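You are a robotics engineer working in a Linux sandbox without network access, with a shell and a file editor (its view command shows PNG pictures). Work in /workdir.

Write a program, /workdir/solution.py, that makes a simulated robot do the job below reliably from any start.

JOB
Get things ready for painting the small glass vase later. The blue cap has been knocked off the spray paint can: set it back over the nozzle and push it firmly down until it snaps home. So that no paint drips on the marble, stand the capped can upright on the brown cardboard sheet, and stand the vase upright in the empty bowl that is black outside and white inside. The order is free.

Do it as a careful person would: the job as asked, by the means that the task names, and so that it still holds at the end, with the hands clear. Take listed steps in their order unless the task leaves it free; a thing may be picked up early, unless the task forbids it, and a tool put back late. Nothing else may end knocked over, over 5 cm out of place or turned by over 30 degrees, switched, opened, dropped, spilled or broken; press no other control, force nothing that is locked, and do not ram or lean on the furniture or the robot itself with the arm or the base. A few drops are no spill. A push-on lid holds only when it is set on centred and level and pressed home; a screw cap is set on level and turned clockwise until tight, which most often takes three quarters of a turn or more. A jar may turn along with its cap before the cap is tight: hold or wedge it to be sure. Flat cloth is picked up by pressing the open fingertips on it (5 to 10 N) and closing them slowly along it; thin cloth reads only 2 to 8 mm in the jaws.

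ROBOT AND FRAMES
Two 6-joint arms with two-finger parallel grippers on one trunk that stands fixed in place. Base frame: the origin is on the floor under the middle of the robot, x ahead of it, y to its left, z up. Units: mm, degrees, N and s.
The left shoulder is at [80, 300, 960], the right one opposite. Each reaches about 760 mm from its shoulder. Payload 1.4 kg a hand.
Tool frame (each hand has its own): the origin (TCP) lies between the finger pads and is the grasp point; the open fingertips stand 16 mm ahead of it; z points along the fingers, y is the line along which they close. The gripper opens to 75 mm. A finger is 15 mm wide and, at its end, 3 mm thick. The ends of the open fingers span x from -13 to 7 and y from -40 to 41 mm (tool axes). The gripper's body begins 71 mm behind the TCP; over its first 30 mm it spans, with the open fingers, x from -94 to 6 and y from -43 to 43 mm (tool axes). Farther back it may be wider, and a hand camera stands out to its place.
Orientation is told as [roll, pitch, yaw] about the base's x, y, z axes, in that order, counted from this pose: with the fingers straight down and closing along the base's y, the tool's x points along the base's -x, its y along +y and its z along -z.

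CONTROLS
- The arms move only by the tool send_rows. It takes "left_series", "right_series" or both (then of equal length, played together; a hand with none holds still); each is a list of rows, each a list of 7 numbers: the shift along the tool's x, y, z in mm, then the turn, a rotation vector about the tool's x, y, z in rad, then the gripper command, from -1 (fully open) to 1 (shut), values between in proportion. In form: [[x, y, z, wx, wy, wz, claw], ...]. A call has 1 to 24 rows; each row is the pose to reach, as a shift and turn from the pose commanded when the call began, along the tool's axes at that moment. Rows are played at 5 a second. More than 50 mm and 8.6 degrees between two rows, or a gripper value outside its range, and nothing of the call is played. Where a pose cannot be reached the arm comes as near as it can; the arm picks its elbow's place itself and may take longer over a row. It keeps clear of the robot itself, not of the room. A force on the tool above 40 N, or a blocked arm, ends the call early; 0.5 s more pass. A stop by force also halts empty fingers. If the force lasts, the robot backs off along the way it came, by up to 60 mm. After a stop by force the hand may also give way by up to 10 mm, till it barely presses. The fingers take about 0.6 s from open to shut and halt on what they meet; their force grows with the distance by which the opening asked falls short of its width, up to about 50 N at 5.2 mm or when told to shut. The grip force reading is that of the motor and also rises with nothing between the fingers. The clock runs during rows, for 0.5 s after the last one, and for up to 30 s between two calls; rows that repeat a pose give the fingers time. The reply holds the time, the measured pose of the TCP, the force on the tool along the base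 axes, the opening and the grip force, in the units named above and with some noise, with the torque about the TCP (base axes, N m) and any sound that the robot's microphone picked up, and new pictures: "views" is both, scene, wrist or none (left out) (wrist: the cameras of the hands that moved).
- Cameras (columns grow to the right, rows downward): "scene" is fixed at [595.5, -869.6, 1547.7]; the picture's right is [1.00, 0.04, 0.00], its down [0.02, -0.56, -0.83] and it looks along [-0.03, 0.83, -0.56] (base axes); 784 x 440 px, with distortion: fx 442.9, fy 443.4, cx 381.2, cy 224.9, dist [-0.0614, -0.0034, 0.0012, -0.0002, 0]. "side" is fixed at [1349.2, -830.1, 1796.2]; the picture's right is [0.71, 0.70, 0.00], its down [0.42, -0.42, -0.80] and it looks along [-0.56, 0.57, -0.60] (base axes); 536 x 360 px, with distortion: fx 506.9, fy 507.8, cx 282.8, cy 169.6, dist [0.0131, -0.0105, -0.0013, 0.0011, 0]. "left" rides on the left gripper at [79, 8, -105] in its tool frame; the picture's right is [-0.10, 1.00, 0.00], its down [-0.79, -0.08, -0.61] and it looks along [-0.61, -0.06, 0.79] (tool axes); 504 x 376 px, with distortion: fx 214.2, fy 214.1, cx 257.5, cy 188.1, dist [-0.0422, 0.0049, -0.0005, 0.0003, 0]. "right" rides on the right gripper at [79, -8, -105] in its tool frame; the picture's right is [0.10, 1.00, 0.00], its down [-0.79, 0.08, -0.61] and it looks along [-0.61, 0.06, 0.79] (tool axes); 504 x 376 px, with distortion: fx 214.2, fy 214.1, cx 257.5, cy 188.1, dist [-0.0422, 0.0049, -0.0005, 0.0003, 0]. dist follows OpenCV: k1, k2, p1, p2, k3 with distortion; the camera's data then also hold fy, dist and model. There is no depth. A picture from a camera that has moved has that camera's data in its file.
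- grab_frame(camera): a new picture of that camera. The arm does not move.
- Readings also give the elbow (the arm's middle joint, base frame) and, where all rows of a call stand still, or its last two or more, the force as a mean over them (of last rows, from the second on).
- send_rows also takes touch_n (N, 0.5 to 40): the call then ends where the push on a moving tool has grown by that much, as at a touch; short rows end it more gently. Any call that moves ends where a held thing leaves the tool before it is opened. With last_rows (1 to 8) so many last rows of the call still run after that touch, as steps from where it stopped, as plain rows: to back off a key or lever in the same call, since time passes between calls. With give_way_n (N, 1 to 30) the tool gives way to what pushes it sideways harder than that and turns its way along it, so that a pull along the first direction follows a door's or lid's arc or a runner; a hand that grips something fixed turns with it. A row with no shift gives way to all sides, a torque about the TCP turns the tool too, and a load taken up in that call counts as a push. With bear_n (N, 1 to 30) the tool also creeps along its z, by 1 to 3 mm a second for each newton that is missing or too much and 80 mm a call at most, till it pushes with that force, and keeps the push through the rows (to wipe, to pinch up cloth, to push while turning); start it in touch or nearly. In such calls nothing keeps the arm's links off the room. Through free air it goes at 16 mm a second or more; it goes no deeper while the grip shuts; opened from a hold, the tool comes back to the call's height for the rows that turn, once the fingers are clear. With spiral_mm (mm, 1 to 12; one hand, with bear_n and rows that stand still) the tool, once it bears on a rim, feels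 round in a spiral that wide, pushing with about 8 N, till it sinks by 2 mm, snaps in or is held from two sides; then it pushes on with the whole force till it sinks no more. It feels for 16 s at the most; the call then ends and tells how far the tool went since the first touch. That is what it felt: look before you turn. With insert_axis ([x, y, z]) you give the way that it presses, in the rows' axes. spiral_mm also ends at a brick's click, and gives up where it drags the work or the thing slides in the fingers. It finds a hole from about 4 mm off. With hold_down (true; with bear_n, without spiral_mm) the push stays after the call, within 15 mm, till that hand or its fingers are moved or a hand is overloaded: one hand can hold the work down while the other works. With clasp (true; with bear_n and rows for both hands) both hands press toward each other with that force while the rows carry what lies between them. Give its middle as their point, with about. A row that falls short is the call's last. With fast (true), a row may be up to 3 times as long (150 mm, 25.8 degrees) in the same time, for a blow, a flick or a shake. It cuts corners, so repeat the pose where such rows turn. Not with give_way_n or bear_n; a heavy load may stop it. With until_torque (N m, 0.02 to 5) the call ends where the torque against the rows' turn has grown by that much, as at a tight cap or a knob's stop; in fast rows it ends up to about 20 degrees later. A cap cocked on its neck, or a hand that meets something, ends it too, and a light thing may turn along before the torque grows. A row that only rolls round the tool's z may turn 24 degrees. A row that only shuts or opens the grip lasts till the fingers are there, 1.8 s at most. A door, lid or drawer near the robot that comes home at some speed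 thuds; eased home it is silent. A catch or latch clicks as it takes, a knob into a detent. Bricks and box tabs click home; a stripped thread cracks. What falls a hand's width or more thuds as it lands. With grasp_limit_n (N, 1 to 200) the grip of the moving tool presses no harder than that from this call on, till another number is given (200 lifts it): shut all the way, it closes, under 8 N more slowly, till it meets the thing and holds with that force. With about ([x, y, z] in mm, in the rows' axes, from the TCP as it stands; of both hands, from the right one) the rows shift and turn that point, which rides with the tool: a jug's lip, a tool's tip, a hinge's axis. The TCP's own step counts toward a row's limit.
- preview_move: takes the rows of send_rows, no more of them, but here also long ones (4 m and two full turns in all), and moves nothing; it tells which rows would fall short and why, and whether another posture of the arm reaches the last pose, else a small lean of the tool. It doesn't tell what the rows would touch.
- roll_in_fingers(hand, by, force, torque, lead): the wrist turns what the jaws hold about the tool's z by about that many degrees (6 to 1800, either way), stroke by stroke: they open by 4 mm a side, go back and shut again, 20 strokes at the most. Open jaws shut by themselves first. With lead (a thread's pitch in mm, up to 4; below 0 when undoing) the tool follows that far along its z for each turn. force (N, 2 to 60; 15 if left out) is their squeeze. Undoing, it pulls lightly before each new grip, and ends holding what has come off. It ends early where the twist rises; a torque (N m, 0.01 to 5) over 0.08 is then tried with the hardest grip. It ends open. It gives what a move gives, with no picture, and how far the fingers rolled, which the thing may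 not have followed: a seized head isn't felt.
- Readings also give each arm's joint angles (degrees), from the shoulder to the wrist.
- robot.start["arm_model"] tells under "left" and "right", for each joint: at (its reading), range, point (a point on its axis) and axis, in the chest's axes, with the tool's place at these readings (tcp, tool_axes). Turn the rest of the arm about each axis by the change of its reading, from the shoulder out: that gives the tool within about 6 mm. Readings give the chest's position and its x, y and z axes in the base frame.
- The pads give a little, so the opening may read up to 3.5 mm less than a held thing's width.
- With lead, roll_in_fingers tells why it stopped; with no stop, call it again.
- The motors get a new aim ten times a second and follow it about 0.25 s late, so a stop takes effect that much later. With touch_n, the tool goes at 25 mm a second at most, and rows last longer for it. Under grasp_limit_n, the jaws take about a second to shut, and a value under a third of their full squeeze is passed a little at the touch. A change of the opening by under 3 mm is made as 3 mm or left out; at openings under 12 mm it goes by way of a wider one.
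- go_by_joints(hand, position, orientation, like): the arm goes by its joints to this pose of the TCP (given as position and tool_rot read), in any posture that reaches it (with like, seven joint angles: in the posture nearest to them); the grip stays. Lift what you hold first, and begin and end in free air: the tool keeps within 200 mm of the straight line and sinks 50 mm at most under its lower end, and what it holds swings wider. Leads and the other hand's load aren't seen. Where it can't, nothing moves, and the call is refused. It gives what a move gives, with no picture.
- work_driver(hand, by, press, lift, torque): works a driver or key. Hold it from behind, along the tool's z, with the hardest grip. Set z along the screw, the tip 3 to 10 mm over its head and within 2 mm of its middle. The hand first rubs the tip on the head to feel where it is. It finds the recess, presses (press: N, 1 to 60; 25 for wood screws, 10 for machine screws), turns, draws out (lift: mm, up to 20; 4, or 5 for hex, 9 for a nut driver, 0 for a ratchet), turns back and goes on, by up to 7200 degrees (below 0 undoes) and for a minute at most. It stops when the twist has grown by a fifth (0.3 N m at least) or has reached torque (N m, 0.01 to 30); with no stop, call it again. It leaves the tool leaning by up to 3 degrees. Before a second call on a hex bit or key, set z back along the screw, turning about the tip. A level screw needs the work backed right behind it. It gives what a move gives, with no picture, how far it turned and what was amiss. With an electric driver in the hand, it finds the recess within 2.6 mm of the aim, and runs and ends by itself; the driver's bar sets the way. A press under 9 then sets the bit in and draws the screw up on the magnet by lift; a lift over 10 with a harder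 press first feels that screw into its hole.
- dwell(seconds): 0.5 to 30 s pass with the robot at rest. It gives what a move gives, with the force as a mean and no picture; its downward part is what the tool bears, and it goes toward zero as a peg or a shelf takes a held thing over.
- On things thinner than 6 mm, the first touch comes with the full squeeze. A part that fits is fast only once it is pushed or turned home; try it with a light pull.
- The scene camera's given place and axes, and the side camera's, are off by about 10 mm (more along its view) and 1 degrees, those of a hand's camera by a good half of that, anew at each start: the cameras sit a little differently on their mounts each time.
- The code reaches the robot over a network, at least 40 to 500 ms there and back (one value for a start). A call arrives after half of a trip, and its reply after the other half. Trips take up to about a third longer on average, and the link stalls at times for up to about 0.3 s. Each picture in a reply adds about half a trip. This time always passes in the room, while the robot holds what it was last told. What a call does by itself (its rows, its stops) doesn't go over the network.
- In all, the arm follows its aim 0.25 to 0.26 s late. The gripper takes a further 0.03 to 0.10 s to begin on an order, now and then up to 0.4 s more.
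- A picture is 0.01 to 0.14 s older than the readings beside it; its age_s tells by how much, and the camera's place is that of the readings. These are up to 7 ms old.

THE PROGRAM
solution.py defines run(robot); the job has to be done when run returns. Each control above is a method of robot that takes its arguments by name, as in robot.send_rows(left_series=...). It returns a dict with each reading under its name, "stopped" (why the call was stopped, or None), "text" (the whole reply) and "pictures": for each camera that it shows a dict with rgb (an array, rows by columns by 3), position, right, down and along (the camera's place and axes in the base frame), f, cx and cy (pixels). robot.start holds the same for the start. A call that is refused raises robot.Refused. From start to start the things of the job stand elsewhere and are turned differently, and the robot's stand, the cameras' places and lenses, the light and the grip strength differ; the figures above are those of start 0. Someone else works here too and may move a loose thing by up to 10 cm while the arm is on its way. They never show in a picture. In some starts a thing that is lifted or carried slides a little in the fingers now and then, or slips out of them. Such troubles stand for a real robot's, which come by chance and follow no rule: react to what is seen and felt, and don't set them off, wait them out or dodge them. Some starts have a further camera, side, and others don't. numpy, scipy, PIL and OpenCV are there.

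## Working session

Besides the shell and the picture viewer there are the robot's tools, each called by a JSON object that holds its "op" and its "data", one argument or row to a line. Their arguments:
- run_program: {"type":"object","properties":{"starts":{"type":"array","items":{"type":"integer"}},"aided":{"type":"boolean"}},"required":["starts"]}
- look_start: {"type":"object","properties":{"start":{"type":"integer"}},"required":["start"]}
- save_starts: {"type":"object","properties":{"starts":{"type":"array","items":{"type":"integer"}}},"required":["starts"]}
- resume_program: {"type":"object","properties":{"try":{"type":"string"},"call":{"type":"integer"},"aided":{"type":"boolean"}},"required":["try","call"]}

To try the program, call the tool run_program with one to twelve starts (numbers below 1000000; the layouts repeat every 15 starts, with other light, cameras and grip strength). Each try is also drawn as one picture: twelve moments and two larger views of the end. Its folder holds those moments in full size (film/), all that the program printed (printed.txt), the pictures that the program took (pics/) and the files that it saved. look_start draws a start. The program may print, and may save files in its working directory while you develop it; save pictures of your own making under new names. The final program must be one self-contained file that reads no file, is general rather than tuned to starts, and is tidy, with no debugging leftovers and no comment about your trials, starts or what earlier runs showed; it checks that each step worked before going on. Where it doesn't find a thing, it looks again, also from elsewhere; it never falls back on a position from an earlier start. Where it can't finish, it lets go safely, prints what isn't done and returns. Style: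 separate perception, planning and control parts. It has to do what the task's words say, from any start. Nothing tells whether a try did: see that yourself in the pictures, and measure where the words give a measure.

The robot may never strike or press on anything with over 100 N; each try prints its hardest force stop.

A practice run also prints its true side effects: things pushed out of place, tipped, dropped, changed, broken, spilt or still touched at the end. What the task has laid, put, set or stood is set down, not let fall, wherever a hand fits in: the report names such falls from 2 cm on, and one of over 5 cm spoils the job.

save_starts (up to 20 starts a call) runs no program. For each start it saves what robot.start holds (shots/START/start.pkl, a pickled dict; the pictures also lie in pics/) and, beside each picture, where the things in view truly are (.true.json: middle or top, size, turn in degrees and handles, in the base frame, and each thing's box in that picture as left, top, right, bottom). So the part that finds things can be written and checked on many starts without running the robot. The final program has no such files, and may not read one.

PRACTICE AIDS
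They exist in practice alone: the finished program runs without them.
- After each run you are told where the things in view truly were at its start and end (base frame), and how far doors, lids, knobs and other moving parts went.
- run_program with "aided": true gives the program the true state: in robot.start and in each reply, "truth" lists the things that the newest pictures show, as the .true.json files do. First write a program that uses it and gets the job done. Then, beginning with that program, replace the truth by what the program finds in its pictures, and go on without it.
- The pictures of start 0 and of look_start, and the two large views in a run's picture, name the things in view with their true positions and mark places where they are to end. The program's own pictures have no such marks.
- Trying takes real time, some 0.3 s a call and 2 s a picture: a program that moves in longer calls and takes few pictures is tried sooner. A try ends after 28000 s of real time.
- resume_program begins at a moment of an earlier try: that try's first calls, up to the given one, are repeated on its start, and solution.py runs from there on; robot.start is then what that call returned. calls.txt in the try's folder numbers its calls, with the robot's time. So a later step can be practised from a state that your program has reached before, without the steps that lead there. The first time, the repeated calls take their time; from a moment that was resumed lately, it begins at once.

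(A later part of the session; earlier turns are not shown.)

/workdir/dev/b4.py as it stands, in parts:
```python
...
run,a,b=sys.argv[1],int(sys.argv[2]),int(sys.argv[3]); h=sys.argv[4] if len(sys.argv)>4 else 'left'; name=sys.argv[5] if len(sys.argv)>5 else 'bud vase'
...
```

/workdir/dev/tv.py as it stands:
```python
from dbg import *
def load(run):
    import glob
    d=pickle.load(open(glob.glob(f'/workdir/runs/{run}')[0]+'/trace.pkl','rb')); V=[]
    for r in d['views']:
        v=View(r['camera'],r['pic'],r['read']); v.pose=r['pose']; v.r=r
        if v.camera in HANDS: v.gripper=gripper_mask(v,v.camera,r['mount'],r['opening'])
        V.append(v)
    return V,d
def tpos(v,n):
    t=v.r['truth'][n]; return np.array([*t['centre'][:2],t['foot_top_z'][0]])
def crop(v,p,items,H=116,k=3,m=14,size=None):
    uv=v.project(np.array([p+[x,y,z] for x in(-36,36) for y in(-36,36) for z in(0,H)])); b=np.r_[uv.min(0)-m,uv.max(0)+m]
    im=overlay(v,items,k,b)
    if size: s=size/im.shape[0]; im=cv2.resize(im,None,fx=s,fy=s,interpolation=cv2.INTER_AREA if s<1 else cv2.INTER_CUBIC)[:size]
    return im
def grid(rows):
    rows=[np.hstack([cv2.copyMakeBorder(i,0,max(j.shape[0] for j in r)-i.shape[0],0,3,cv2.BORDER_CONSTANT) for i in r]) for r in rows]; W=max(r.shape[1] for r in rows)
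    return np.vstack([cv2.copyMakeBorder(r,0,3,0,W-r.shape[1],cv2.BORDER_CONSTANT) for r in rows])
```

{"op": "run_program", "data": {
  "starts": [40,41,33,42,43,44,45,46,47,48,49,50],
  "aided": true
}}

```text
start 40: the program ran to its end; ended at 303 s after 199 calls; force stops 0; side effects: none; picture: runs/037_start40/film.png
truly, at the start (base frame, mm): spray paint can middle [669.0, -108.0, 998.0], turned -70.0 degrees; spray card top [645.0, -345.0, 913.0], turned 0.0 degrees; bud vase middle [558.0, 185.0, 968.0], turned 149.0 degrees; cereal bowl middle [709.0, 83.0, 944.0], turned -84.0 degrees; scrap cardboard sheet middle [645.0, -345.0, 912.0], turned 0.0 degrees; lid middle [570.0, -20.0, 933.0], turned -90.0 degrees; spray button middle [669.0, -108.0, 1096.0], slid to -0.0 (shut 0.0, open 3.0); top tool unit drawer middle [699.0, -567.0, 771.0], slid to 0.0 (shut 0.0, open 475.0); left pot cupboard door middle [502.0, 381.0, 484.0], turned to 0.0 degrees (shut 0.0, open 108.0); potting scoop middle [600.0, -700.0, 931.0], turned 0.0 degrees
truly, at the end (base frame, mm): spray paint can middle [628.0, -336.0, 1002.0], turned -92.0 degrees; spray card top [645.0, -345.0, 913.0], turned 0.0 degrees; bud vase middle [700.0, 73.0, 976.0], turned 140.0 degrees; cereal bowl middle [709.0, 83.0, 944.0], turned -84.0 degrees; lid middle [628.0, -335.0, 1092.0], turned -116.0 degrees; scrap cardboard sheet middle [645.0, -345.0, 912.0], turned 0.0 degrees
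truly, parts that move: spray button slides from 0 (shut) to 3 (open) mm: -0 at the start, -0 to -0 on the way, -0 at the end; top tool unit drawer slides from 0 (shut) to 475 (open) mm: 0 at the start, 0 to 0 on the way, 0 at the end; left pot cupboard door turns from 0 (shut) to 108 (open) degrees: 0 at the start, 0 to 0 on the way, 0 at the end; kitchen scale tare button slides from 0 (shut) to 2 (open) mm: -0 at the start, -0 to -0 on the way, -0 at the end
>> 126 ['heard: snap']
Done.

start 41: the program ran to its end; ended at 329 s after 198 calls; force stops 0; side effects: none; picture: runs/037_start41/film.png
truly, at the start (base frame, mm): spray paint can middle [563.0, 25.0, 998.0], turned 22.0 degrees; spray card top [483.0, -223.0, 913.0], turned -3.0 degrees; bud vase middle [389.0, 234.0, 968.0], turned 123.0 degrees; cereal bowl middle [546.0, 240.0, 944.0], turned -4.0 degrees; lid middle [420.0, 130.0, 933.0], turned -90.0 degrees; potting scoop middle [450.0, -550.0, 931.0], turned 0.0 degrees; scrap cardboard sheet middle [483.0, -223.0, 912.0], turned -3.0 degrees; spray button middle [563.0, 25.0, 1096.0], slid to -0.0 (shut 0.0, open 3.0); kitchen scale tare button middle [624.0, -535.0, 929.0], slid to -0.0 (shut 0.0, open 2.0); top tool unit drawer middle [549.0, -417.0, 771.0], slid to 0.0 (shut 0.0, open 475.0); ball of twine middle [620.0, -660.0, 945.0], turned -90.0 degrees
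truly, at the end (base frame, mm): spray paint can middle [477.0, -225.0, 1002.0], turned -1.0 degrees; spray card top [483.0, -223.0, 913.0], turned -3.0 degrees; bud vase middle [547.0, 235.0, 976.0], turned 127.0 degrees; cereal bowl middle [546.0, 240.0, 944.0], turned -4.0 degrees; lid middle [477.0, -225.0, 1091.0], turned -129.0 degrees; scrap cardboard sheet middle [483.0, -223.0, 912.0], turned -3.0 degrees; potting scoop middle [450.0, -550.0, 931.0], turned 0.0 degrees; kitchen scale tare button middle [624.0, -535.0, 929.0], slid to -0.0 (shut 0.0, open 2.0)
truly, parts that move: spray button slides from 0 (shut) to 3 (open) mm: -0 at the start, -0 to -0 on the way, -0 at the end; kitchen scale tare button slides from 0 (shut) to 2 (open) mm: -0 at the start, -0 to -0 on the way, -0 at the end; top tool unit drawer slides from 0 (shut) to 475 (open) mm: 0 at the start, 0 to 0 on the way, 0 at the end
>> 126 ['heard: snap']
Done.

start 33: the program ran to its end; ended at 431 s after 249 calls; force stops 0; side effects: none; picture: runs/037_start33/film.png
truly, at the start (base frame, mm): spray paint can middle [624.0, -171.0, 998.0], turned -75.0 degrees; spray card top [702.0, -400.0, 913.0], turned -3.0 degrees; bud vase middle [564.0, 101.0, 968.0], turned -87.0 degrees; cereal bowl middle [723.0, 60.0, 944.0], turned -90.0 degrees; scrap cardboard sheet middle [702.0, -400.0, 912.0], turned -3.0 degrees; lid middle [620.0, -70.0, 933.0], turned -90.0 degrees; spray button middle [624.0, -171.0, 1096.0], slid to -0.0 (shut 0.0, open 3.0); left pot cupboard door middle [552.0, 331.0, 484.0], turned to 0.0 degrees (shut 0.0, open 108.0)
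truly, at the end (base frame, mm): spray paint can middle [702.0, -399.0, 1002.0], turned -94.0 degrees; spray card top [702.0, -400.0, 913.0], turned -3.0 degrees; bud vase middle [719.0, 51.0, 976.0], turned -83.0 degrees; cereal bowl middle [723.0, 60.0, 944.0], turned -90.0 degrees; lid middle [702.0, -399.0, 1091.0], turned -96.0 degrees; scrap cardboard sheet middle [702.0, -400.0, 912.0], turned -3.0 degrees
truly, parts that move: spray button slides from 0 (shut) to 3 (open) mm: -0 at the start, -0 to -0 on the way, -0 at the end; left pot cupboard door turns from 0 (shut) to 108 (open) degrees: 0 at the start, 0 to 0 on the way, 0 at the end; top tool unit drawer slides from 0 (shut) to 475 (open) mm: 0 at the start, 0 to 0 on the way, 0 at the end; kitchen scale tare button slides from 0 (shut) to 2 (open) mm: -0 at the start, -0 to -0 on the way, -0 at the end
>> 94 ['heard: snap']
Setback: the vase is not where it was
Done.

start 42: the program ran to its end; ended at 664 s after 406 calls; force stops 0; side effects: none; picture: runs/037_start42/film.png
truly, at the start (base frame, mm): spray paint can middle [596.0, -76.0, 998.0], turned -160.0 degrees; spray card top [545.0, -345.0, 913.0], turned 0.0 degrees; bud vase middle [437.0, 223.0, 968.0], turned -169.0 degrees; cereal bowl middle [617.0, 157.0, 944.0], turned 51.0 degrees; scrap cardboard sheet middle [545.0, -345.0, 912.0], turned 0.0 degrees; lid middle [470.0, -20.0, 933.0], turned -90.0 degrees; spray button middle [596.0, -76.0, 1096.0], slid to -0.0 (shut 0.0, open 3.0); left pot cupboard door middle [402.0, 381.0, 484.0], turned to 0.0 degrees (shut 0.0, open 108.0); clay plant pot middle [730.0, 400.0, 969.0], turned -90.0 degrees
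truly, at the end (base frame, mm): spray paint can middle [541.0, -344.0, 1002.0], turned 169.0 degrees; spray card top [545.0, -345.0, 913.0], turned 0.0 degrees; bud vase middle [614.0, 150.0, 976.0], turned -160.0 degrees; cereal bowl middle [617.0, 157.0, 944.0], turned 51.0 degrees; lid middle [541.0, -344.0, 1091.0], turned -130.0 degrees; scrap cardboard sheet middle [545.0, -345.0, 912.0], turned 0.0 degrees; clay plant pot middle [730.0, 400.0, 969.0], turned -90.0 degrees
truly, parts that move: spray button slides from 0 (shut) to 3 (open) mm: -0 at the start, -0 to -0 on the way, -0 at the end; left pot cupboard door turns from 0 (shut) to 108 (open) degrees: 0 at the start, 0 to 0 on the way, 0 at the end; top tool unit drawer slides from 0 (shut) to 475 (open) mm: 0 at the start, 0 to 0 on the way, 0 at the end; kitchen scale tare button slides from 0 (shut) to 2 (open) mm: -0 at the start, -0 to -0 on the way, -0 at the end
>> 50 ['stopped in row 6 (right hand): the held thing left the tool; the commanded pose is now the measured one']
Setback: stopped in row 6 (right hand): the held thing left the tool; the commanded pose is now the measured one
>> 97 ['stopped in row 6 (right hand): the held thing left the tool; the commanded pose is now the measured one']
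Setback: stopped in row 6 (right hand): the held thing left the tool; the commanded pose is now the measured one
>> 146 ['stopped in row 6 (right hand): the held thing left the tool; the commanded pose is now the measured one']
Setback: stopped in row 6 (right hand): the held thing left the tool; the commanded pose is now the measured one
>> 197 ['stopped in row 6 (right hand): the held thing left the tool; the commanded pose is now the measured one']
Setback: stopped in row 6 (right hand): the held thing left the tool; the commanded pose is now the measured one
>> 319 ['heard: snap']
Done.

start 43: the program ran to its end; ended at 396 s after 270 calls; force stops 0; side effects: none; picture: runs/037_start43/film.png
truly, at the start (base frame, mm): spray paint can middle [706.0, -121.0, 998.0], turned 64.0 degrees; spray card top [720.0, -361.0, 913.0], turned -5.0 degrees; bud vase middle [545.0, 136.0, 968.0], turned -165.0 degrees; cereal bowl middle [722.0, 181.0, 944.0], turned 95.0 degrees; scrap cardboard sheet middle [720.0, -361.0, 912.0], turned -5.0 degrees; lid middle [620.0, -20.0, 933.0], turned -90.0 degrees; spray button middle [706.0, -121.0, 1096.0], slid to -0.0 (shut 0.0, open 3.0); left pot cupboard door middle [552.0, 381.0, 484.0], turned to 0.0 degrees (shut 0.0, open 108.0)
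truly, at the end (base frame, mm): spray paint can middle [717.0, -357.0, 1002.0], turned 41.0 degrees; spray card top [720.0, -361.0, 913.0], turned -5.0 degrees; bud vase middle [718.0, 170.0, 976.0], turned -157.0 degrees; cereal bowl middle [722.0, 181.0, 944.0], turned 95.0 degrees; lid middle [717.0, -357.0, 1092.0], turned -115.0 degrees; scrap cardboard sheet middle [720.0, -361.0, 912.0], turned -5.0 degrees
truly, parts that move: spray button slides from 0 (shut) to 3 (open) mm: -0 at the start, -0 to -0 on the way, -0 at the end; left pot cupboard door turns from 0 (shut) to 108 (open) degrees: 0 at the start, 0 to 0 on the way, 0 at the end; top tool unit drawer slides from 0 (shut) to 475 (open) mm: 0 at the start, 0 to 0 on the way, 0 at the end; kitchen scale tare button slides from 0 (shut) to 2 (open) mm: -0 at the start, -0 to -0 on the way, -0 at the end
>> 131 ['heard: snap']
>> 176 ["right hand out of reach, approached as far as the arm can: row 1 (row 1: the arm can't take that pose from this posture; short by 0.0 mm and 4.0 degrees)"]
Setback: the right hand fell short of a pose
Done.

start 44: the program ran to its end; ended at 292 s after 197 calls; force stops 0; side effects: none; picture: runs/037_start44/film.png
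truly, at the start (base frame, mm): spray paint can middle [605.0, -62.0, 998.0], turned -27.0 degrees; spray card top [581.0, -315.0, 913.0], turned -179.0 degrees; bud vase middle [431.0, 201.0, 968.0], turned 1.0 degrees; cereal bowl middle [653.0, 143.0, 944.0], turned -81.0 degrees; scrap cardboard sheet middle [581.0, -315.0, 912.0], turned -179.0 degrees; lid middle [520.0, 30.0, 933.0], turned -90.0 degrees; top tool unit drawer middle [649.0, -517.0, 771.0], slid to 0.0 (shut 0.0, open 475.0); potting scoop middle [550.0, -650.0, 931.0], turned 0.0 degrees; spray button middle [605.0, -62.0, 1096.0], slid to -0.0 (shut 0.0, open 3.0); left pot cupboard door middle [452.0, 431.0, 484.0], turned to 0.0 degrees (shut 0.0, open 108.0)
truly, at the end (base frame, mm): spray paint can middle [580.0, -311.0, 1002.0], turned -52.0 degrees; spray card top [581.0, -315.0, 913.0], turned -179.0 degrees; bud vase middle [654.0, 138.0, 976.0], turned 25.0 degrees; cereal bowl middle [653.0, 143.0, 944.0], turned -81.0 degrees; lid middle [580.0, -311.0, 1091.0], turned -130.0 degrees; scrap cardboard sheet middle [581.0, -315.0, 912.0], turned -179.0 degrees
truly, parts that move: top tool unit drawer slides from 0 (shut) to 475 (open) mm: 0 at the start, 0 to 0 on the way, 0 at the end; spray button slides from 0 (shut) to 3 (open) mm: -0 at the start, -0 to -0 on the way, -0 at the end; left pot cupboard door turns from 0 (shut) to 108 (open) degrees: 0 at the start, 0 to 0 on the way, 0 at the end; kitchen scale tare button slides from 0 (shut) to 2 (open) mm: -0 at the start, -0 to -0 on the way, -0 at the end
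>> 124 ['heard: snap']
Done.

start 45: the program ran to its end; ended at 794 s after 477 calls; force stops 0; side effects: none; picture: runs/037_start45/film.png
truly, at the start (base frame, mm): spray paint can middle [724.0, -92.0, 998.0], turned 108.0 degrees; spray card top [655.0, -349.0, 913.0], turned -175.0 degrees; bud vase middle [530.0, 47.0, 968.0], turned 87.0 degrees; cereal bowl middle [770.0, 229.0, 944.0], turned 3.0 degrees; scrap cardboard sheet middle [655.0, -349.0, 912.0], turned -175.0 degrees; lid middle [620.0, -20.0, 933.0], turned -90.0 degrees; left pot cupboard door middle [552.0, 381.0, 484.0], turned to 0.0 degrees (shut 0.0, open 108.0); spray button middle [724.0, -92.0, 1096.0], slid to -0.0 (shut 0.0, open 3.0)
truly, at the end (base frame, mm): spray paint can middle [615.0, -350.0, 1002.0], turned 86.0 degrees; spray card top [655.0, -349.0, 913.0], turned -175.0 degrees; bud vase middle [701.0, 126.0, 968.0], turned 110.0 degrees; cereal bowl middle [770.0, 229.0, 944.0], turned 3.0 degrees; lid middle [615.0, -350.0, 1091.0], turned -134.0 degrees; scrap cardboard sheet middle [655.0, -349.0, 912.0], turned -175.0 degrees
truly, parts that move: left pot cupboard door turns from 0 (shut) to 108 (open) degrees: 0 at the start, 0 to 0 on the way, 0 at the end; spray button slides from 0 (shut) to 3 (open) mm: -0 at the start, -0 to -0 on the way, -0 at the end; top tool unit drawer slides from 0 (shut) to 475 (open) mm: 0 at the start, 0 to 0 on the way, 0 at the end; kitchen scale tare button slides from 0 (shut) to 2 (open) mm: -0 at the start, -0 to -0 on the way, -0 at the end
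>> 124 ['heard: snap']
Setback: the vase is not where it was
Setback: the bowl is 37 mm from where it was
Setback: the bowl is 42 mm from where it was
Setback: the bowl is 42 mm from where it was
Setback: the bowl is 39 mm from where it was
Setback: the bowl is 44 mm from where it was
Setback: no hand can take the vase from where it stands to its place
Setback: the bowl is 38 mm from where it was
Not done: the vase does not stand in the bowl

start 46: the program ran to its end; ended at 570 s after 309 calls; force stops 0; side effects: none; picture: runs/037_start46/film.png
truly, at the start (base frame, mm): spray paint can middle [493.0, -118.0, 998.0], turned 122.0 degrees; spray card top [645.0, -345.0, 913.0], turned 0.0 degrees; bud vase middle [488.0, 81.0, 968.0], turned -139.0 degrees; cereal bowl middle [696.0, 52.0, 944.0], turned 177.0 degrees; scrap cardboard sheet middle [645.0, -345.0, 912.0], turned 0.0 degrees; spray button middle [493.0, -118.0, 1096.0], slid to -0.0 (shut 0.0, open 3.0); lid middle [570.0, -20.0, 933.0], turned -90.0 degrees; top tool unit drawer middle [699.0, -567.0, 771.0], slid to 0.0 (shut 0.0, open 475.0); left pot cupboard door middle [502.0, 381.0, 484.0], turned to 0.0 degrees (shut 0.0, open 108.0); potting scoop middle [600.0, -700.0, 931.0], turned 0.0 degrees
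truly, at the end (base frame, mm): spray paint can middle [615.0, -341.0, 1002.0], turned 95.0 degrees; spray card top [645.0, -345.0, 913.0], turned 0.0 degrees; bud vase middle [693.0, 45.0, 976.0], turned -121.0 degrees; cereal bowl middle [696.0, 52.0, 944.0], turned 177.0 degrees; lid middle [615.0, -341.0, 1091.0], turned -117.0 degrees; scrap cardboard sheet middle [645.0, -345.0, 912.0], turned 0.0 degrees
truly, parts that move: spray button slides from 0 (shut) to 3 (open) mm: -0 at the start, -0 to -0 on the way, -0 at the end; top tool unit drawer slides from 0 (shut) to 475 (open) mm: 0 at the start, 0 to 0 on the way, 0 at the end; left pot cupboard door turns from 0 (shut) to 108 (open) degrees: 0 at the start, 0 to 0 on the way, 0 at the end; kitchen scale tare button slides from 0 (shut) to 2 (open) mm: -0 at the start, -0 to -0 on the way, -0 at the end
>> 128 ['heard: snap']
Setback: the vase is not where it was
Done.

start 47: the program ran to its end; ended at 440 s after 242 calls; force stops 0; side effects: none; picture: runs/037_start47/film.png
truly, at the start (base frame, mm): spray paint can middle [604.0, -118.0, 998.0], turned 162.0 degrees; spray card top [602.0, -376.0, 913.0], turned -179.0 degrees; bud vase middle [523.0, 183.0, 968.0], turned -102.0 degrees; cereal bowl middle [685.0, 194.0, 944.0], turned 51.0 degrees; scrap cardboard sheet middle [602.0, -376.0, 912.0], turned -179.0 degrees; lid middle [570.0, -20.0, 933.0], turned -90.0 degrees; spray button middle [604.0, -118.0, 1096.0], slid to -0.0 (shut 0.0, open 3.0); left pot cupboard door middle [502.0, 381.0, 484.0], turned to 0.0 degrees (shut 0.0, open 108.0)
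truly, at the end (base frame, mm): spray paint can middle [605.0, -368.0, 1002.0], turned 132.0 degrees; spray card top [602.0, -376.0, 913.0], turned -179.0 degrees; bud vase middle [687.0, 189.0, 976.0], turned -106.0 degrees; cereal bowl middle [685.0, 194.0, 944.0], turned 51.0 degrees; lid middle [605.0, -368.0, 1091.0], turned -119.0 degrees; scrap cardboard sheet middle [602.0, -376.0, 912.0], turned -179.0 degrees
truly, parts that move: spray button slides from 0 (shut) to 3 (open) mm: -0 at the start, -0 to -0 on the way, -0 at the end; left pot cupboard door turns from 0 (shut) to 108 (open) degrees: 0 at the start, 0 to 0 on the way, 0 at the end; top tool unit drawer slides from 0 (shut) to 475 (open) mm: 0 at the start, 0 to 0 on the way, 0 at the end; kitchen scale tare button slides from 0 (shut) to 2 (open) mm: -0 at the start, -0 to -0 on the way, -0 at the end
>> 127 ['heard: snap']
Setback: the vase is not where it was
Done.

start 48: the program ran to its end; ended at 458 s after 258 calls; force stops 0; side effects: none; picture: runs/037_start48/film.png
truly, at the start (base frame, mm): spray paint can middle [624.0, -171.0, 998.0], turned -75.0 degrees; spray card top [702.0, -400.0, 913.0], turned -3.0 degrees; bud vase middle [564.0, 101.0, 968.0], turned -87.0 degrees; cereal bowl middle [723.0, 60.0, 944.0], turned -90.0 degrees; scrap cardboard sheet middle [702.0, -400.0, 912.0], turned -3.0 degrees; lid middle [620.0, -70.0, 933.0], turned -90.0 degrees; spray button middle [624.0, -171.0, 1096.0], slid to -0.0 (shut 0.0, open 3.0); left pot cupboard door middle [552.0, 331.0, 484.0], turned to 0.0 degrees (shut 0.0, open 108.0)
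truly, at the end (base frame, mm): spray paint can middle [704.0, -395.0, 1002.0], turned -94.0 degrees; spray card top [702.0, -400.0, 913.0], turned -3.0 degrees; bud vase middle [722.0, 56.0, 976.0], turned -87.0 degrees; cereal bowl middle [723.0, 60.0, 944.0], turned -90.0 degrees; lid middle [704.0, -395.0, 1091.0], turned -91.0 degrees; scrap cardboard sheet middle [702.0, -400.0, 912.0], turned -3.0 degrees
truly, parts that move: spray button slides from 0 (shut) to 3 (open) mm: -0 at the start, -0 to -0 on the way, -0 at the end; left pot cupboard door turns from 0 (shut) to 108 (open) degrees: 0 at the start, 0 to 0 on the way, 0 at the end; top tool unit drawer slides from 0 (shut) to 475 (open) mm: 0 at the start, 0 to 0 on the way, 0 at the end; kitchen scale tare button slides from 0 (shut) to 2 (open) mm: -0 at the start, -0 to -0 on the way, -0 at the end
>> 96 ['heard: snap']
>> 165 ['stopped in row 5 (left hand): the held thing left the tool; the commanded pose is now the measured one']
Setback: stopped in row 5 (left hand): the held thing left the tool; the commanded pose is now the measured one
Done.

start 49: the program ran to its end; ended at 429 s after 237 calls; force stops 0; side effects: none; picture: runs/037_start49/film.png
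truly, at the start (base frame, mm): spray paint can middle [531.0, -155.0, 998.0], turned -101.0 degrees; spray card top [545.0, -345.0, 913.0], turned 0.0 degrees; bud vase middle [561.0, 76.0, 968.0], turned 90.0 degrees; cereal bowl middle [548.0, 254.0, 944.0], turned 147.0 degrees; scrap cardboard sheet middle [545.0, -345.0, 912.0], turned 0.0 degrees; lid middle [470.0, -20.0, 933.0], turned -90.0 degrees; spray button middle [531.0, -155.0, 1096.0], slid to -0.0 (shut 0.0, open 3.0); left pot cupboard door middle [402.0, 381.0, 484.0], turned to 0.0 degrees (shut 0.0, open 108.0)
truly, at the end (base frame, mm): spray paint can middle [543.0, -344.0, 1002.0], turned -123.0 degrees; spray card top [545.0, -345.0, 913.0], turned 0.0 degrees; bud vase middle [548.0, 249.0, 976.0], turned 113.0 degrees; cereal bowl middle [548.0, 254.0, 944.0], turned 147.0 degrees; lid middle [543.0, -344.0, 1091.0], turned -130.0 degrees; scrap cardboard sheet middle [545.0, -345.0, 912.0], turned 0.0 degrees; clay plant pot middle [730.0, 400.0, 969.0], turned -90.0 degrees
truly, parts that move: spray button slides from 0 (shut) to 3 (open) mm: -0 at the start, -0 to -0 on the way, -0 at the end; left pot cupboard door turns from 0 (shut) to 108 (open) degrees: 0 at the start, 0 to 0 on the way, 0 at the end; top tool unit drawer slides from 0 (shut) to 475 (open) mm: 0 at the start, 0 to 0 on the way, 0 at the end; kitchen scale tare button slides from 0 (shut) to 2 (open) mm: -0 at the start, -0 to -0 on the way, -0 at the end
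>> 123 ['heard: snap']
Setback: the vase is not where it was
Done.

start 50: the program ran to its end; ended at 315 s after 196 calls; force stops 0; side effects: none; picture: runs/037_start50/film.png
truly, at the start (base frame, mm): spray paint can middle [505.0, -114.0, 998.0], turned -135.0 degrees; spray card top [645.0, -345.0, 913.0], turned 0.0 degrees; bud vase middle [520.0, 191.0, 968.0], turned -61.0 degrees; cereal bowl middle [671.0, 164.0, 944.0], turned -83.0 degrees; scrap cardboard sheet middle [645.0, -345.0, 912.0], turned 0.0 degrees; spray button middle [505.0, -114.0, 1096.0], slid to -0.0 (shut 0.0, open 3.0); lid middle [570.0, -20.0, 933.0], turned -90.0 degrees; top tool unit drawer middle [699.0, -567.0, 771.0], slid to 0.0 (shut 0.0, open 475.0); left pot cupboard door middle [502.0, 381.0, 484.0], turned to 0.0 degrees (shut 0.0, open 108.0); potting scoop middle [600.0, -700.0, 931.0], turned 0.0 degrees
truly, at the end (base frame, mm): spray paint can middle [609.0, -340.0, 1002.0], turned -162.0 degrees; spray card top [645.0, -345.0, 913.0], turned 0.0 degrees; bud vase middle [670.0, 159.0, 976.0], turned -60.0 degrees; cereal bowl middle [671.0, 164.0, 944.0], turned -83.0 degrees; lid middle [609.0, -340.0, 1091.0], turned -123.0 degrees; scrap cardboard sheet middle [645.0, -345.0, 912.0], turned 0.0 degrees
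truly, parts that move: spray button slides from 0 (shut) to 3 (open) mm: -0 at the start, -0 to -0 on the way, -0 at the end; top tool unit drawer slides from 0 (shut) to 475 (open) mm: 0 at the start, 0 to 0 on the way, 0 at the end; left pot cupboard door turns from 0 (shut) to 108 (open) degrees: 0 at the start, 0 to 0 on the way, 0 at the end; kitchen scale tare button slides from 0 (shut) to 2 (open) mm: -0 at the start, -0 to -0 on the way, -0 at the end
>> 123 ['heard: snap']
Done.
```

```bash
cd /workdir/dev; cat tr.sh; sed -n '/stand_vase_in_bowl/,$p' ../runs/037_start45/trace.txt | cut -c1-190 | head -120
```

```text
#!/bin/sh
# usage: tr.sh run start [from] [to]
sed 's/np.float64//g; s/array//g; s/  */ /g' /workdir/runs/$1_start$2/trace.txt | grep -v '^ holds' | cut -c1-150 | sed -n "${3:-1},${4:-400}p"
 stand_vase_in_bowl  [call 138 t 217.3 cpu 43]
 fetch  vase [771.7 231.  914.2] [call 138 t 217.3 cpu 43]
   fetch left vase left p82 a-28 r0 s0 [call 138 t 217.3 cpu 43]
    v35 le sight vase 0.59 [535.3  51.4 907.9] T 530,47,910 /0  rival 0.59 [539.   49.  906.3]
    v36 le sight vase 0.54 [537.6  50.  907.9] T 530,47,910 /0  rival 0.54 [537.3  50.4 907.9]
    v37 le sight vase 0.20 None T 598,-20,910 /0  rival 0.52 [605.6 -17.  907.9]
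PRINT Setback: the vase is not where it was
    released can: T 615,-350,913 /0; cap: T 615,-350,1068 /0; vase: T 598,-20,910 /0;
 vase_is_in_bowl  [call 152 t 242.6 cpu 48]
 glance  bowl [call 152 t 242.6 cpu 48]
    v38 le sight bowl 1.00 [772.3 230.7 904.9] T 770,229,910 /0 
    vase_in_bowl False  rival -0.04 [737.3 249.7 912.9] T 598,-20,910 /0
 stand_vase_in_bowl  [call 158 t 246.5 cpu 49]
 fetch  vase [771.6 230.7 912.9] [call 158 t 246.5 cpu 49]
  search vase [600.  -17.  906.3] T 598,-20,910 /0  rival 0.40 [600.  -17.  906.3]
   fetch left vase left p82 a-30 r0 s0 [call 180 t 271.6 cpu 78]
    v49 le sight vase 0.47 [604.4 -15.1 909.5] T 598,-20,910 /0  rival 0.40 [466.   39.  906.3]
    v50 le sight vase 0.49 [604.4 -15.1 911.1] T 598,-20,910 /0  rival 0.44 [606.4 -17.1 909.5]
    v51 le sight vase 0.57 [602.2 -13.6 912.7] T 598,-20,910 /0  rival 0.50 [603.4 -14.1 911.1]
    v52 le sight vase 0.60 [600.6 -11.2 914.3] T 598,-20,910 /0  rival 0.55 [599.2 -10.6 912.7]
    v53 le sight vase 0.52 [600.6 -11.2 914.3] T 598,-20,910 /0  rival 0.52 [600.6 -11.2 914.3]
    lifted w 1.5 fr [2.  5.7 4.9 4.9 2.  1.5]
    v54 in_hand vase sup 0.57 [603.5 -12.5 945. ] lean [-0.8  0.3] [0. 0. 0.] o 38.1 T 600,-21,939 /1
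   carry_beside left bowl [call 201 t 335.5 cpu 89]
    staging [ 606.  -14. 1040.] [ 701.  125. 1029.] aside [ -75. -106.]
 confirm  bowl <main.Hand object at [call 202 t 342.3 cpu 89]
    v55 sc sight bowl 0.66 [790.3 262.9 884.8] T 770,229,910 /0 
PRINT Setback: the bowl is 37 mm from where it was
   put_back left [call 204 t 344.3 cpu 89]
   carry_to left [701.7 132.8 906.3] [call 205 t 345.2 cpu 89]
    v56 in_hand vase sup 0.57 [704.7 133.6 940.4] lean [-1.1  0.2] [0. 0. 0.] o 38.1 T 701,125,935 /1
   set_down left  80 [call 212 t 354.9 cpu 92]
    push 1.5 [-0.1  0.6 -1.2]
    push 0.0 [0.2 0.3 1.3]
    released can: T 615,-350,913 /0; cap: T 615,-350,1068 /0; vase: T 702,123,910 /0;
 vase_is_in_bowl  [call 220 t 371.5 cpu 92]
 glance  bowl [call 220 t 371.5 cpu 92]
    v57 le sight bowl 1.00 [781.3 229.7 902.1] T 770,229,910 /0 
 stand_vase_in_bowl  [call 224 t 374.5 cpu 93]
 fetch  vase [771.6 230.6 910.1] [call 224 t 374.5 cpu 93]
   fetch left vase left p82 a-15 r0 s0 [call 224 t 374.5 cpu 93]
    v58 le sight vase 0.45 [704.4 129.4 910. ] T 702,123,910 /0  rival 0.48 [577.3 199.2 914.8]
    v59 le sight vase 0.62 [706.  125.7 911.6] T 702,123,910 /0  rival 0.59 [711.4 124.4 910. ]
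    v60 le sight vase 0.58 [706.3 126.6 913.2] T 702,123,910 /0  rival 0.52 [709.  125.7 911.6]
    v61 le sight vase 0.63 [704.2 128.5 914.8] T 702,123,910 /0  rival 0.53 [705.3 127.6 913.2]
    v62 le sight vase 0.50 [704.9 130.3 916.4] T 702,123,910 /0  rival 0.48 [704.2 130.5 914.8]
    lifted w 1.5 fr [1.9 7.  4.8 7.  1.9 1.5]
    v63 in_hand vase sup 0.53 [706.5 126.7 945.4] lean [-0.3  0.1] [0. 0. 0.] o 38.1 T 703,121,938 /1
   carry_beside left bowl [call 246 t 411.3 cpu 106]
    staging [ 711.  126. 1042.] [ 701.  125. 1031.] aside [ -75. -105.]
 confirm  bowl <main.Hand object at [call 247 t 416.3 cpu 106]
    v64 sc sight bowl 0.72 [794.4 269.2 880.6] T 770,229,910 /0 
PRINT Setback: the bowl is 42 mm from where it was
   put_back left [call 249 t 418.3 cpu 106]
   carry_to left [701.7 132.8 906.3] [call 250 t 419.1 cpu 106]
    v65 in_hand vase sup 0.52 [702.3 133.4 932.7] lean [0.1 0.1] [0. 0. 0.] o 38.1 T 699,127,925 /1
   set_down left  80 [call 255 t 427.8 cpu 110]
    push 1.5 [-0.1  0.5 -0.5]
    push 0.0 [0.7 0.8 1. ]
    released can: T 615,-350,913 /0; cap: T 615,-350,1068 /0; vase: T 702,127,910 /0;
 vase_is_in_bowl  [call 263 t 444.2 cpu 110]
 glance  bowl [call 263 t 444.2 cpu 110]
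    v66 le sight bowl 1.00 [781.8 229.2 902.4] T 770,229,910 /0 
 stand_vase_in_bowl  [call 267 t 447.3 cpu 110]
 fetch  vase [771.6 230.2 910.4] [call 267 t 447.3 cpu 110]
   fetch left vase left p82 a-15 r0 s0 [call 267 t 447.3 cpu 110]
    v67 le sight vase 0.47 [704.1 134.9 909.8] T 702,127,910 /0  rival 0.49 [574.1 201.2 916.2]
    v68 le sight vase 0.61 [706.4 133.2 911.4] T 702,127,910 /0  rival 0.56 [720.1 128.9 909.8]
    v69 le sight vase 0.58 [706.4 133.2 913. ] T 702,127,910 /0  rival 0.54 [708.4 132.2 911.4]
    v70 le sight vase 0.64 [703.8 134.  914.6] T 702,127,910 /0  rival 0.52 [708.4 132.2 913. ]
    v71 le sight vase 0.46 [704.2 135.  916.2] T 702,127,910 /0  rival 0.46 [702.8 135.  914.6]
    lifted w 1.5 fr [2.  7.1 5.1 5.9 2.4 1.6]
    v72 in_hand vase sup 0.57 [706.1 133.3 945.3] lean [-0.4  0.1] [0. 0. 0.] o 37.9 T 703,126,938 /1
   carry_beside left bowl [call 289 t 484.6 cpu 124]
    staging [ 709.  132. 1038.] [ 700.  124. 1027.] aside [ -76. -105.]
 confirm  bowl <main.Hand object at [call 290 t 489.3 cpu 124]
    v73 sc sight bowl 0.78 [794.6 269.6 880.5] T 770,229,910 /0 
PRINT Setback: the bowl is 42 mm from where it was
   put_back left [call 292 t 491.3 cpu 124]
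   carry_to left [701.7 132.8 906.3] [call 293 t 492.2 cpu 124]
    v74 in_hand vase sup 0.58 [704.6 133.5 937.2] lean [-0.8  0.2] [0. 0. 0.] o 37.9 T 701,127,930 /1
   set_down left  80 [call 299 t 501.9 cpu 128]
    push 1.5 [-0.2  0.2 -0.5]
    push 0.0 [ 0.2 -0.4  0.7]
    released can: T 615,-350,913 /0; cap: T 615,-350,1068 /0; vase: T 701,126,910 /0;
 vase_is_in_bowl  [call 307 t 518.0 cpu 128]
 glance  bowl [call 307 t 518.0 cpu 128]
    v75 le sight bowl 1.00 [781.9 229.  901.6] T 770,229,910 /0 
 stand_vase_in_bowl  [call 311 t 521.1 cpu 128]
 fetch  vase [771.6 230.  909.6] [call 311 t 521.1 cpu 128]
   fetch left vase left p82 a-15 r0 s0 [call 311 t 521.1 cpu 128]
    v76 le sight vase 0.47 [703.3 134.  911.1] T 701,126,910 /0  rival 0.47 [572.6 201.2 915.9]
    v77 le sight vase 0.58 [708.4 132.3 911.1] T 701,126,910 /0  rival 0.58 [709.3 132.  911.1]
    v78 le sight vase 0.56 [705.9 133.2 912.7] T 701,126,910 /0  rival 0.51 [725.4 124.3 911.1]
    v79 le sight vase 0.64 [703.4 134.1 915.9] T 701,126,910 /0  rival 0.51 [708.9 132.2 912.7]
    v80 le sight vase 0.48 [703.4 134.1 915.9] T 701,126,910 /0  rival 0.48 [703.4 134.1 915.9]
    lifted w 1.5 fr [2.  7.  5.  5.8 2.3 1.4]
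    v81 in_hand vase sup 0.58 [705.7 133.2 946. ] lean [-0.6  0.2] [0. 0. 0.] o 37.9 T 703,126,939 /1
   carry_beside left bowl [call 333 t 557.5 cpu 141]
    staging [ 709.  132. 1038.] [ 700.  124. 1027.] aside [ -76. -105.]
 confirm  bowl <main.Hand object at [call 334 t 562.5 cpu 141]
    v82 sc sight bowl 0.72 [792.6 266.7 882.3] T 770,229,910 /0 
PRINT Setback: the bowl is 39 mm from where it was
   put_back left [call 336 t 564.6 cpu 141]
   carry_to left [701.7 132.8 906.3] [call 337 t 565.5 cpu 141]
    v83 in_hand vase sup 0.59 [704.  134.1 937.7] lean [-0.5  0.1] [0. 0. 0.] o 37.9 T 701,127,932 /1
   set_down left  80 [call 343 t 574.8 cpu 145]
    push 1.5 [ 0.1  0.5 -0.8]
    push 0.0 [0.1 0.6 0.3]
    released can: T 615,-350,913 /0; cap: T 615,-350,1068 /0; vase: T 702,127,910 /0;
 vase_is_in_bowl  [call 351 t 590.7 cpu 145]
 glance  bowl [call 351 t 590.7 cpu 145]
    v84 le sight bowl 1.00 [782.5 228.8 901.5] T 770,229,910 /0 
 stand_vase_in_bowl  [call 355 t 593.8 cpu 145]
 fetch  vase [771.6 229.9 909.5] [call 355 t 593.8 cpu 145]
   fetch left vase left p82 a-14 r0 s0 [call 355 t 593.8 cpu 145]
    v85 le sight vase 0.48 [703.3 134.8 910.4] T 702,127,910 /0  rival 0.47 [571.9 203.  915.2]
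    v86 le sight vase 0.61 [708.1 132.2 910.4] T 702,127,910 /0  rival 0.61 [709.3 131.8 910.4]
    v87 le sight vase 0.56 [708.1 132.2 912. ] T 702,127,910 /0  rival 0.56 [714.1 130.2 910.4]
    v88 le sight vase 0.62 [703.1 134.  915.2] T 702,127,910 /0  rival 0.47 [712.1 131.2 912. ]
```

```bash
cd /workdir/dev; sed -n 1,75p ../runs/037_start42/trace.txt | cut -c1-190
```

```text
 survey  [call 0 t 0 cpu 1]
  cal 910.7 {'left': array([ -0.7,  -0.2,   0.1,  -4.2,  -0.8,   0.1, -12.9,  -0.8,   3.1]), 'right': array([-0.4,  0.1, -0.9,  2.6, -0.4,  0.5, 14.9,  1.4, -2.6])} [('can', array([600.7, -7
  search sheet [ 549.8 -345.3  908. ] T 545,-345,910 /0 
  search vase [443.  222.  910.7] T 437,223,910 /0  rival 0.48 [443.  222.  910.7]
 bring_can_in_reach  [call 32 t 46.1 cpu 29]
 move  can [ 549.8 -345.3  911.5] [call 32 t 46.1 cpu 29]
 fetch  can [ 549.8 -345.3  911.5] [call 32 t 46.1 cpu 29]
   fetch right can right p70 a22 r0 s0 [call 32 t 46.1 cpu 29]
    v8 ri sight can 0.96 [605.9 -78.6 910.6] T 596,-76,910 /0 
    v9 ri sight can 0.93 [607.3 -78.  910.9] T 596,-76,910 /0 
    v10 ri sight can 0.93 [607.9 -78.4 911. ] T 596,-76,910 /0 
    v11 ri sight can 0.91 [608.9 -78.7 910.8] T 596,-76,910 /0 
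    v12 ri sight can 0.85 [608.2 -79.2 910.9] T 596,-76,910 /0 
   >> 50 102.8 ['stopped in row 6 (right hand): the held thing left the tool; the commanded pose is now the measured one']
PRINT Setback: stopped in row 6 (right hand): the held thing left the tool; the commanded pose is now the measured one
    released can: T 592,-78,910 /0; cap: T 470,-20,910 /0; vase: T 437,223,910 /0;
 bring_can_in_reach  [call 56 t 115.8 cpu 30]
  search can [596.9 -78.7 911.9] T 592,-78,910 /0 
 move  can [ 549.8 -345.3  911.5] [call 78 t 143.8 cpu 32]
 fetch  can [ 549.8 -345.3  911.5] [call 78 t 143.8 cpu 32]
   fetch right can right p70 a22 r0 s0 [call 78 t 143.8 cpu 32]
    v21 ri sight can 0.97 [601.1 -80.5 910.7] T 592,-78,910 /0 
    v22 ri sight can 0.94 [603.2 -79.9 910.8] T 592,-78,910 /0 
    v23 ri sight can 0.94 [603.1 -78.8 910.7] T 592,-78,910 /0 
    v24 ri sight can 0.92 [604.2 -78.3 910.8] T 592,-78,910 /0 
    v25 ri sight can 0.83 [603.6 -79.1 911. ] T 592,-78,910 /0 
   >> 97 175.6 ['stopped in row 6 (right hand): the held thing left the tool; the commanded pose is now the measured one']
PRINT Setback: stopped in row 6 (right hand): the held thing left the tool; the commanded pose is now the measured one
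    released can: T 590,-79,910 /0; cap: T 470,-20,910 /0; vase: T 437,223,910 /0;
 bring_can_in_reach  [call 103 t 188.6 cpu 34]
  search can [595.  -80.  911.3] T 590,-79,910 /0 
 move  can [ 549.8 -345.3  911.5] [call 125 t 216.7 cpu 36]
 fetch  can [ 549.8 -345.3  911.5] [call 125 t 216.7 cpu 36]
   fetch right can right p70 a22 r0 s0 [call 125 t 216.7 cpu 36]
    v34 ri sight can 0.97 [599.7 -82.3 910.5] T 590,-79,910 /0 
    v35 ri sight can 0.93 [601.6 -81.5 910.7] T 590,-79,910 /0 
    v36 ri sight can 0.94 [602.  -81.3 910.9] T 590,-79,910 /0 
    v37 ri sight can 0.91 [602.2 -79.6 911. ] T 590,-79,910 /0 
    v38 ri sight can 0.86 [601.6 -79.8 911. ] T 590,-79,910 /0 
   >> 146 250.8 ['stopped in row 6 (right hand): the held thing left the tool; the commanded pose is now the measured one']
PRINT Setback: stopped in row 6 (right hand): the held thing left the tool; the commanded pose is now the measured one
    released can: T 589,-80,910 /0; cap: T 470,-20,910 /0; vase: T 437,223,910 /0;
 bring_can_in_reach  [call 152 t 263.9 cpu 37]
  search can [593.8 -80.7 911.1] T 589,-80,910 /0 
 move  can [ 549.8 -345.3  911.5] [call 174 t 291.7 cpu 39]
 fetch  can [ 549.8 -345.3  911.5] [call 174 t 291.7 cpu 39]
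   fetch right can right p70 a22 r0 s0 [call 174 t 291.7 cpu 39]
    v47 ri sight can 0.96 [598.5 -82.4 910.6] T 589,-80,910 /0 
    v48 ri sight can 0.94 [600.1 -81.6 911. ] T 589,-80,910 /0 
    v49 ri sight can 0.95 [600.6 -81.5 910.8] T 589,-80,910 /0 
    v50 ri sight can 0.92 [601.5 -81.1 911.2] T 589,-80,910 /0 
    v51 ri sight can 0.81 [600.7 -81.2 911.4] T 589,-80,910 /0 
   >> 197 327.4 ['stopped in row 6 (right hand): the held thing left the tool; the commanded pose is now the measured one']
PRINT Setback: stopped in row 6 (right hand): the held thing left the tool; the commanded pose is now the measured one
    released can: T 587,-80,910 /0; cap: T 470,-20,910 /0; vase: T 437,223,910 /0;
 bring_can_in_reach  [call 203 t 340.5 cpu 41]
  search can [592.  -80.8 910.5] T 587,-80,910 /0 
 move  can [ 549.8 -345.3  911.5] [call 225 t 368.3 cpu 43]
 fetch  can [ 549.8 -345.3  911.5] [call 225 t 368.3 cpu 43]
   fetch right can right p70 a22 r0 s0 [call 225 t 368.3 cpu 43]
    v60 ri sight can 0.97 [596.7 -82.9 910.9] T 587,-80,910 /0 
    v61 ri sight can 0.95 [599.3 -82.5 910.8] T 587,-80,910 /0 
    v62 ri sight can 0.95 [599.3 -82.5 911. ] T 587,-80,910 /0 
    v63 ri sight can 0.90 [600.7 -82.7 910.8] T 587,-80,910 /0 
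    v64 ri sight can 0.84 [599.9 -83.2 910.9] T 587,-80,910 /0 
    lifted w 4.0 fr [2.3 6.4 5.8 5.  2.4 1.9]
    v65 in_hand can sup 0.81 [599.6 -83.4 933.4] lean [0.5 0.1] [-0.  -0.1  0.1] o 64.9 T 588,-80,929 /1
   carry_to right [ 549.8 -345.3  911.5] [call 246 t 400.6 cpu 44]
    v66 in_hand can sup 0.80 [ 547.8 -345.6  935.9] lean [ 0.4 -0.1] [-0.1  0.  -0. ] o 64.9 T 539,-343,933 /1
   set_down right  25 [call 251 t 411.6 cpu 44]
    push 1.5 [-0.6  1.  -1.8]
    push 0.0 [0.2 0.5 0.4]
    released can: T 541,-344,913 /0; cap: T 470,-20,910 /0; vase: T 437,223,910 /0;
    v67 ri sight can 0.92 [ 550.5 -345.8  914.1] T 541,-344,913 /0 
 put_cap_on  [call 260 t 427.4 cpu 45]
```

```bash
cd /workdir/dev; cat b4.py; cat > c1.py <<'E'
import pickle,sys,numpy as np
sys.path.insert(0,'.')
import main as M
np.set_printoptions(precision=1,suppress=True,linewidth=200)
d=pickle.load(open(f'/workdir/runs/{sys.argv[1]}/trace.pkl','rb'))
h=sys.argv[2]
for i in map(int,sys.argv[3:]):
    n,k,r=d['calls'][i-1]
    print(i,n,{a:(len(b) if a.endswith('series') else b) for a,b in k.items()})
    if h+'_series' in k: print(np.array(k[h+'_series'])[:, :3].T)
    print('  ',*[(a[len(h)+1:],r[a]) for a in r if a.startswith(h) and 'elbow' not in a and 'moment' not in a])
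    print('  ',[(t['name'],t.get('centre'),t.get('foot_top_z'),t.get('tilt')) for t in r.get('truth',[]) if t['name'] in('spray paint can',)])
E
python3 c1.py 037_start42 right 47 48 49 50 51 52 96 97 243 244 | cut -c1-330
```

```text
from tv import *
run,a,b=sys.argv[1],int(sys.argv[2]),int(sys.argv[3]); h=sys.argv[4] if len(sys.argv)>4 else 'left'; name=sys.argv[5] if len(sys.argv)>5 else 'bud vase'
d=pickle.load(open(f'/workdir/runs/{run}/trace.pkl','rb'))
for i,c in list(enumerate(d['calls'],1))[a-1:b]:
    r=c[2]
    if 'time' in r: print(i,c[0][:5],len(c[1].get(h+'_series',[])),r['time'],np.round(r[h+'_position']).astype(int),np.round(r[h+'_tool_rot']).astype(int),np.round(r[h+'_joint angles']).astype(int)[[0,1,3,4,5,6]],'o',r[h+'_opening'],r[h+'_grip_force'],(r['stopped'] or '')[:18],[(np.array(t['centre']).astype(int).tolist(),t['tilt']) for t in r.get('truth',[]) if t['name']==name])
47 dwell {'seconds': 0.5}
   ('position', [598.4, -75.3, 1036.8]) ('tool_rot', [-2.5, -71.8, 24.8]) ('contact_force', [-4.9, -1.4, -2.4]) ('mean force', [-5.07, -1.62, -1.16]) ('opening', 75.1) ('grip_force', 0.0) ('joint angles', [22.9, 22.7, 0.0, 92.5, -7.1, 90.6, -0.6])
   [('spray paint can', [596.0, -76.0, 998.0], [910.0, 1087.0], 0)]
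48 grab_frame {'camera': 'right'}
  
   [('spray paint can', [596.0, -76.0, 998.0], [910.0, 1087.0], 0)]
49 send_rows {'right_series': 8, 'grasp_limit_n': 30}
[[0. 0. 0. 0. 0. 0. 0. 0.]
 [0. 0. 0. 0. 0. 0. 0. 0.]
 [0. 0. 0. 0. 0. 0. 0. 0.]]
   ('position', [598.1, -75.2, 1036.4]) ('tool_rot', [-2.2, -71.5, 24.7]) ('contact_force', [-4.3, -1.0, 0.4]) ('mean force', [-4.47, -1.3, -0.14]) ('opening', 65.3) ('grip_force', 28.9) ('joint angles', [22.9, 22.7, 0.0, 92.3, -6.6, 90.5, -0.6]) ("joints allow a turn about the tool's z of", [120.0, -110.0])
   [('spray paint can', [596.0, -76.0, 998.0], [910.0, 1087.0], 0)]
50 send_rows {'right_series': 6}
[[-28.2 -56.4 -62.6 -70.2 -76.2 -79.5]
 [  0.3   0.6   0.6   0.5   0.4   0.4]
 [ -5.8 -11.6 -14.1 -17.2 -19.6 -20.9]]
   ('position', [603.4, -71.6, 1110.7]) ('tool_rot', [-3.6, -78.9, 26.1]) ('contact_force', [-2.2, -1.1, -2.2]) ('opening', 20.7) ('grip_force', 0.0) ('joint angles', [23.0, 19.9, 0.0, 85.7, -4.6, 90.6, -0.6]) ("joints allow a turn about the tool's z of", [110.0, -110.0])
   [('spray paint can', [592.0, -78.0, 999.0], [910.0, 1087.0], 0)]
51 dwell {'seconds': 1}
   ('position', [603.5, -71.7, 1110.6]) ('tool_rot', [-3.5, -78.9, 25.9]) ('contact_force', [-0.7, -1.0, 0.1]) ('mean force', [-1.0, -0.79, -0.02]) ('opening', 9.9) ('grip_force', 36.2) ('joint angles', [23.0, 19.9, 0.0, 85.7, -4.6, 90.6, -0.6])
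   [('spray paint can', [592.0, -78.0, 999.0], [910.0, 1087.0], 0)]
52 go_by_joints {'hand': 'right', 'position': [603.5000000000001, -71.70000000000002, 1110.6], 'orientation': [-3.5000000000000067, -78.9, 25.9], 'like': [23.0, 19.9, 0.0, 85.7, -4.6, 90.6, -0.6]}
   ('position', [603.6, -72.0, 1110.6]) ('tool_rot', [-3.5, -78.9, 25.9]) ('contact_force', [0.3, -0.4, 1.1]) ('opening', 9.9) ('grip_force', 35.9) ('joint angles', [23.0, 19.9, 0.0, 85.7, -4.6, 90.6, -0.6])
   [('spray paint can', [592.0, -78.0, 999.0], [910.0, 1087.0], 0)]
96 send_rows {'right_series': 8, 'grasp_limit_n': 30}
[[0. 0. 0. 0. 0. 0. 0. 0.]
 [0. 0. 0. 0. 0. 0. 0. 0.]
 [0. 0. 0. 0. 0. 0. 0. 0.]]
   ('position', [593.5, -74.1, 1037.7]) ('tool_rot', [-1.9, -71.8, 24.4]) ('contact_force', [-4.2, -2.4, -0.1]) ('mean force', [-4.4, -2.39, -0.26]) ('opening', 65.3) ('grip_force', 29.4) ('joint angles', [23.2, 21.7, 0.0, 93.7, -7.3, 90.8, -0.4]) ("joints allow a turn about the tool's z of", [120.0, -110.0])
   [('spray paint can', [592.0, -78.0, 999.0], [910.0, 1087.0], 0)]
97 send_rows {'right_series': 6}
[[-29.  -58.  -64.  -71.7 -77.7 -80.9]
 [ -0.6  -1.3  -1.4  -1.5  -1.6  -1.6]
 [ -6.  -12.  -14.5 -17.6 -20.  -21.3]]
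   ('position', [602.5, -71.6, 1109.5]) ('tool_rot', [-2.7, -79.2, 25.0]) ('contact_force', [-0.9, -0.7, -0.8]) ('opening', 30.3) ('grip_force', 0.1) ('joint angles', [23.1, 19.7, 0.0, 86.6, -5.5, 90.9, -0.4]) ("joints allow a turn about the tool's z of", [110.0, -110.0])
   [('spray paint can', [590.0, -79.0, 998.0], [910.0, 1087.0], 0)]
243 send_rows {'right_series': 8, 'grasp_limit_n': 30}
[[0. 0. 0. 0. 0. 0. 0. 0.]
 [0. 0. 0. 0. 0. 0. 0. 0.]
 [0. 0. 0. 0. 0. 0. 0. 0.]]
   ('position', [590.3, -78.9, 1038.2]) ('tool_rot', [-2.2, -71.8, 24.6]) ('contact_force', [-4.8, -0.8, 0.0]) ('mean force', [-4.75, -1.49, -0.29]) ('opening', 64.9) ('grip_force', 29.5) ('joint angles', [22.8, 20.7, 0.0, 95.0, -7.4, 90.5, -0.6]) ("joints allow a turn about the tool's z of", [120.0, -110.0])
   [('spray paint can', [587.0, -80.0, 999.0], [910.0, 1087.0], 0)]
244 send_rows {'right_series': 6}
[[-30.1 -60.1 -66.1 -73.8 -79.8 -83. ]
 [  0.4   0.8   0.8   0.7   0.6   0.6]
 [ -6.6 -13.2 -15.6 -18.7 -21.1 -22.4]]
   ('position', [591.6, -78.7, 1060.2]) ('tool_rot', [-2.2, -71.2, 24.5]) ('contact_force', [0.1, 0.1, -6.4]) ('opening', 64.9) ('grip_force', 29.6) ('joint angles', [22.8, 20.4, 0.0, 89.8, -1.3, 90.5, -0.6]) ("joints allow a turn about the tool's z of", [110.0, -110.0])
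   [('spray paint can', [588.0, -80.0, 1018.0], [929.0, 1107.0], 1)]
```

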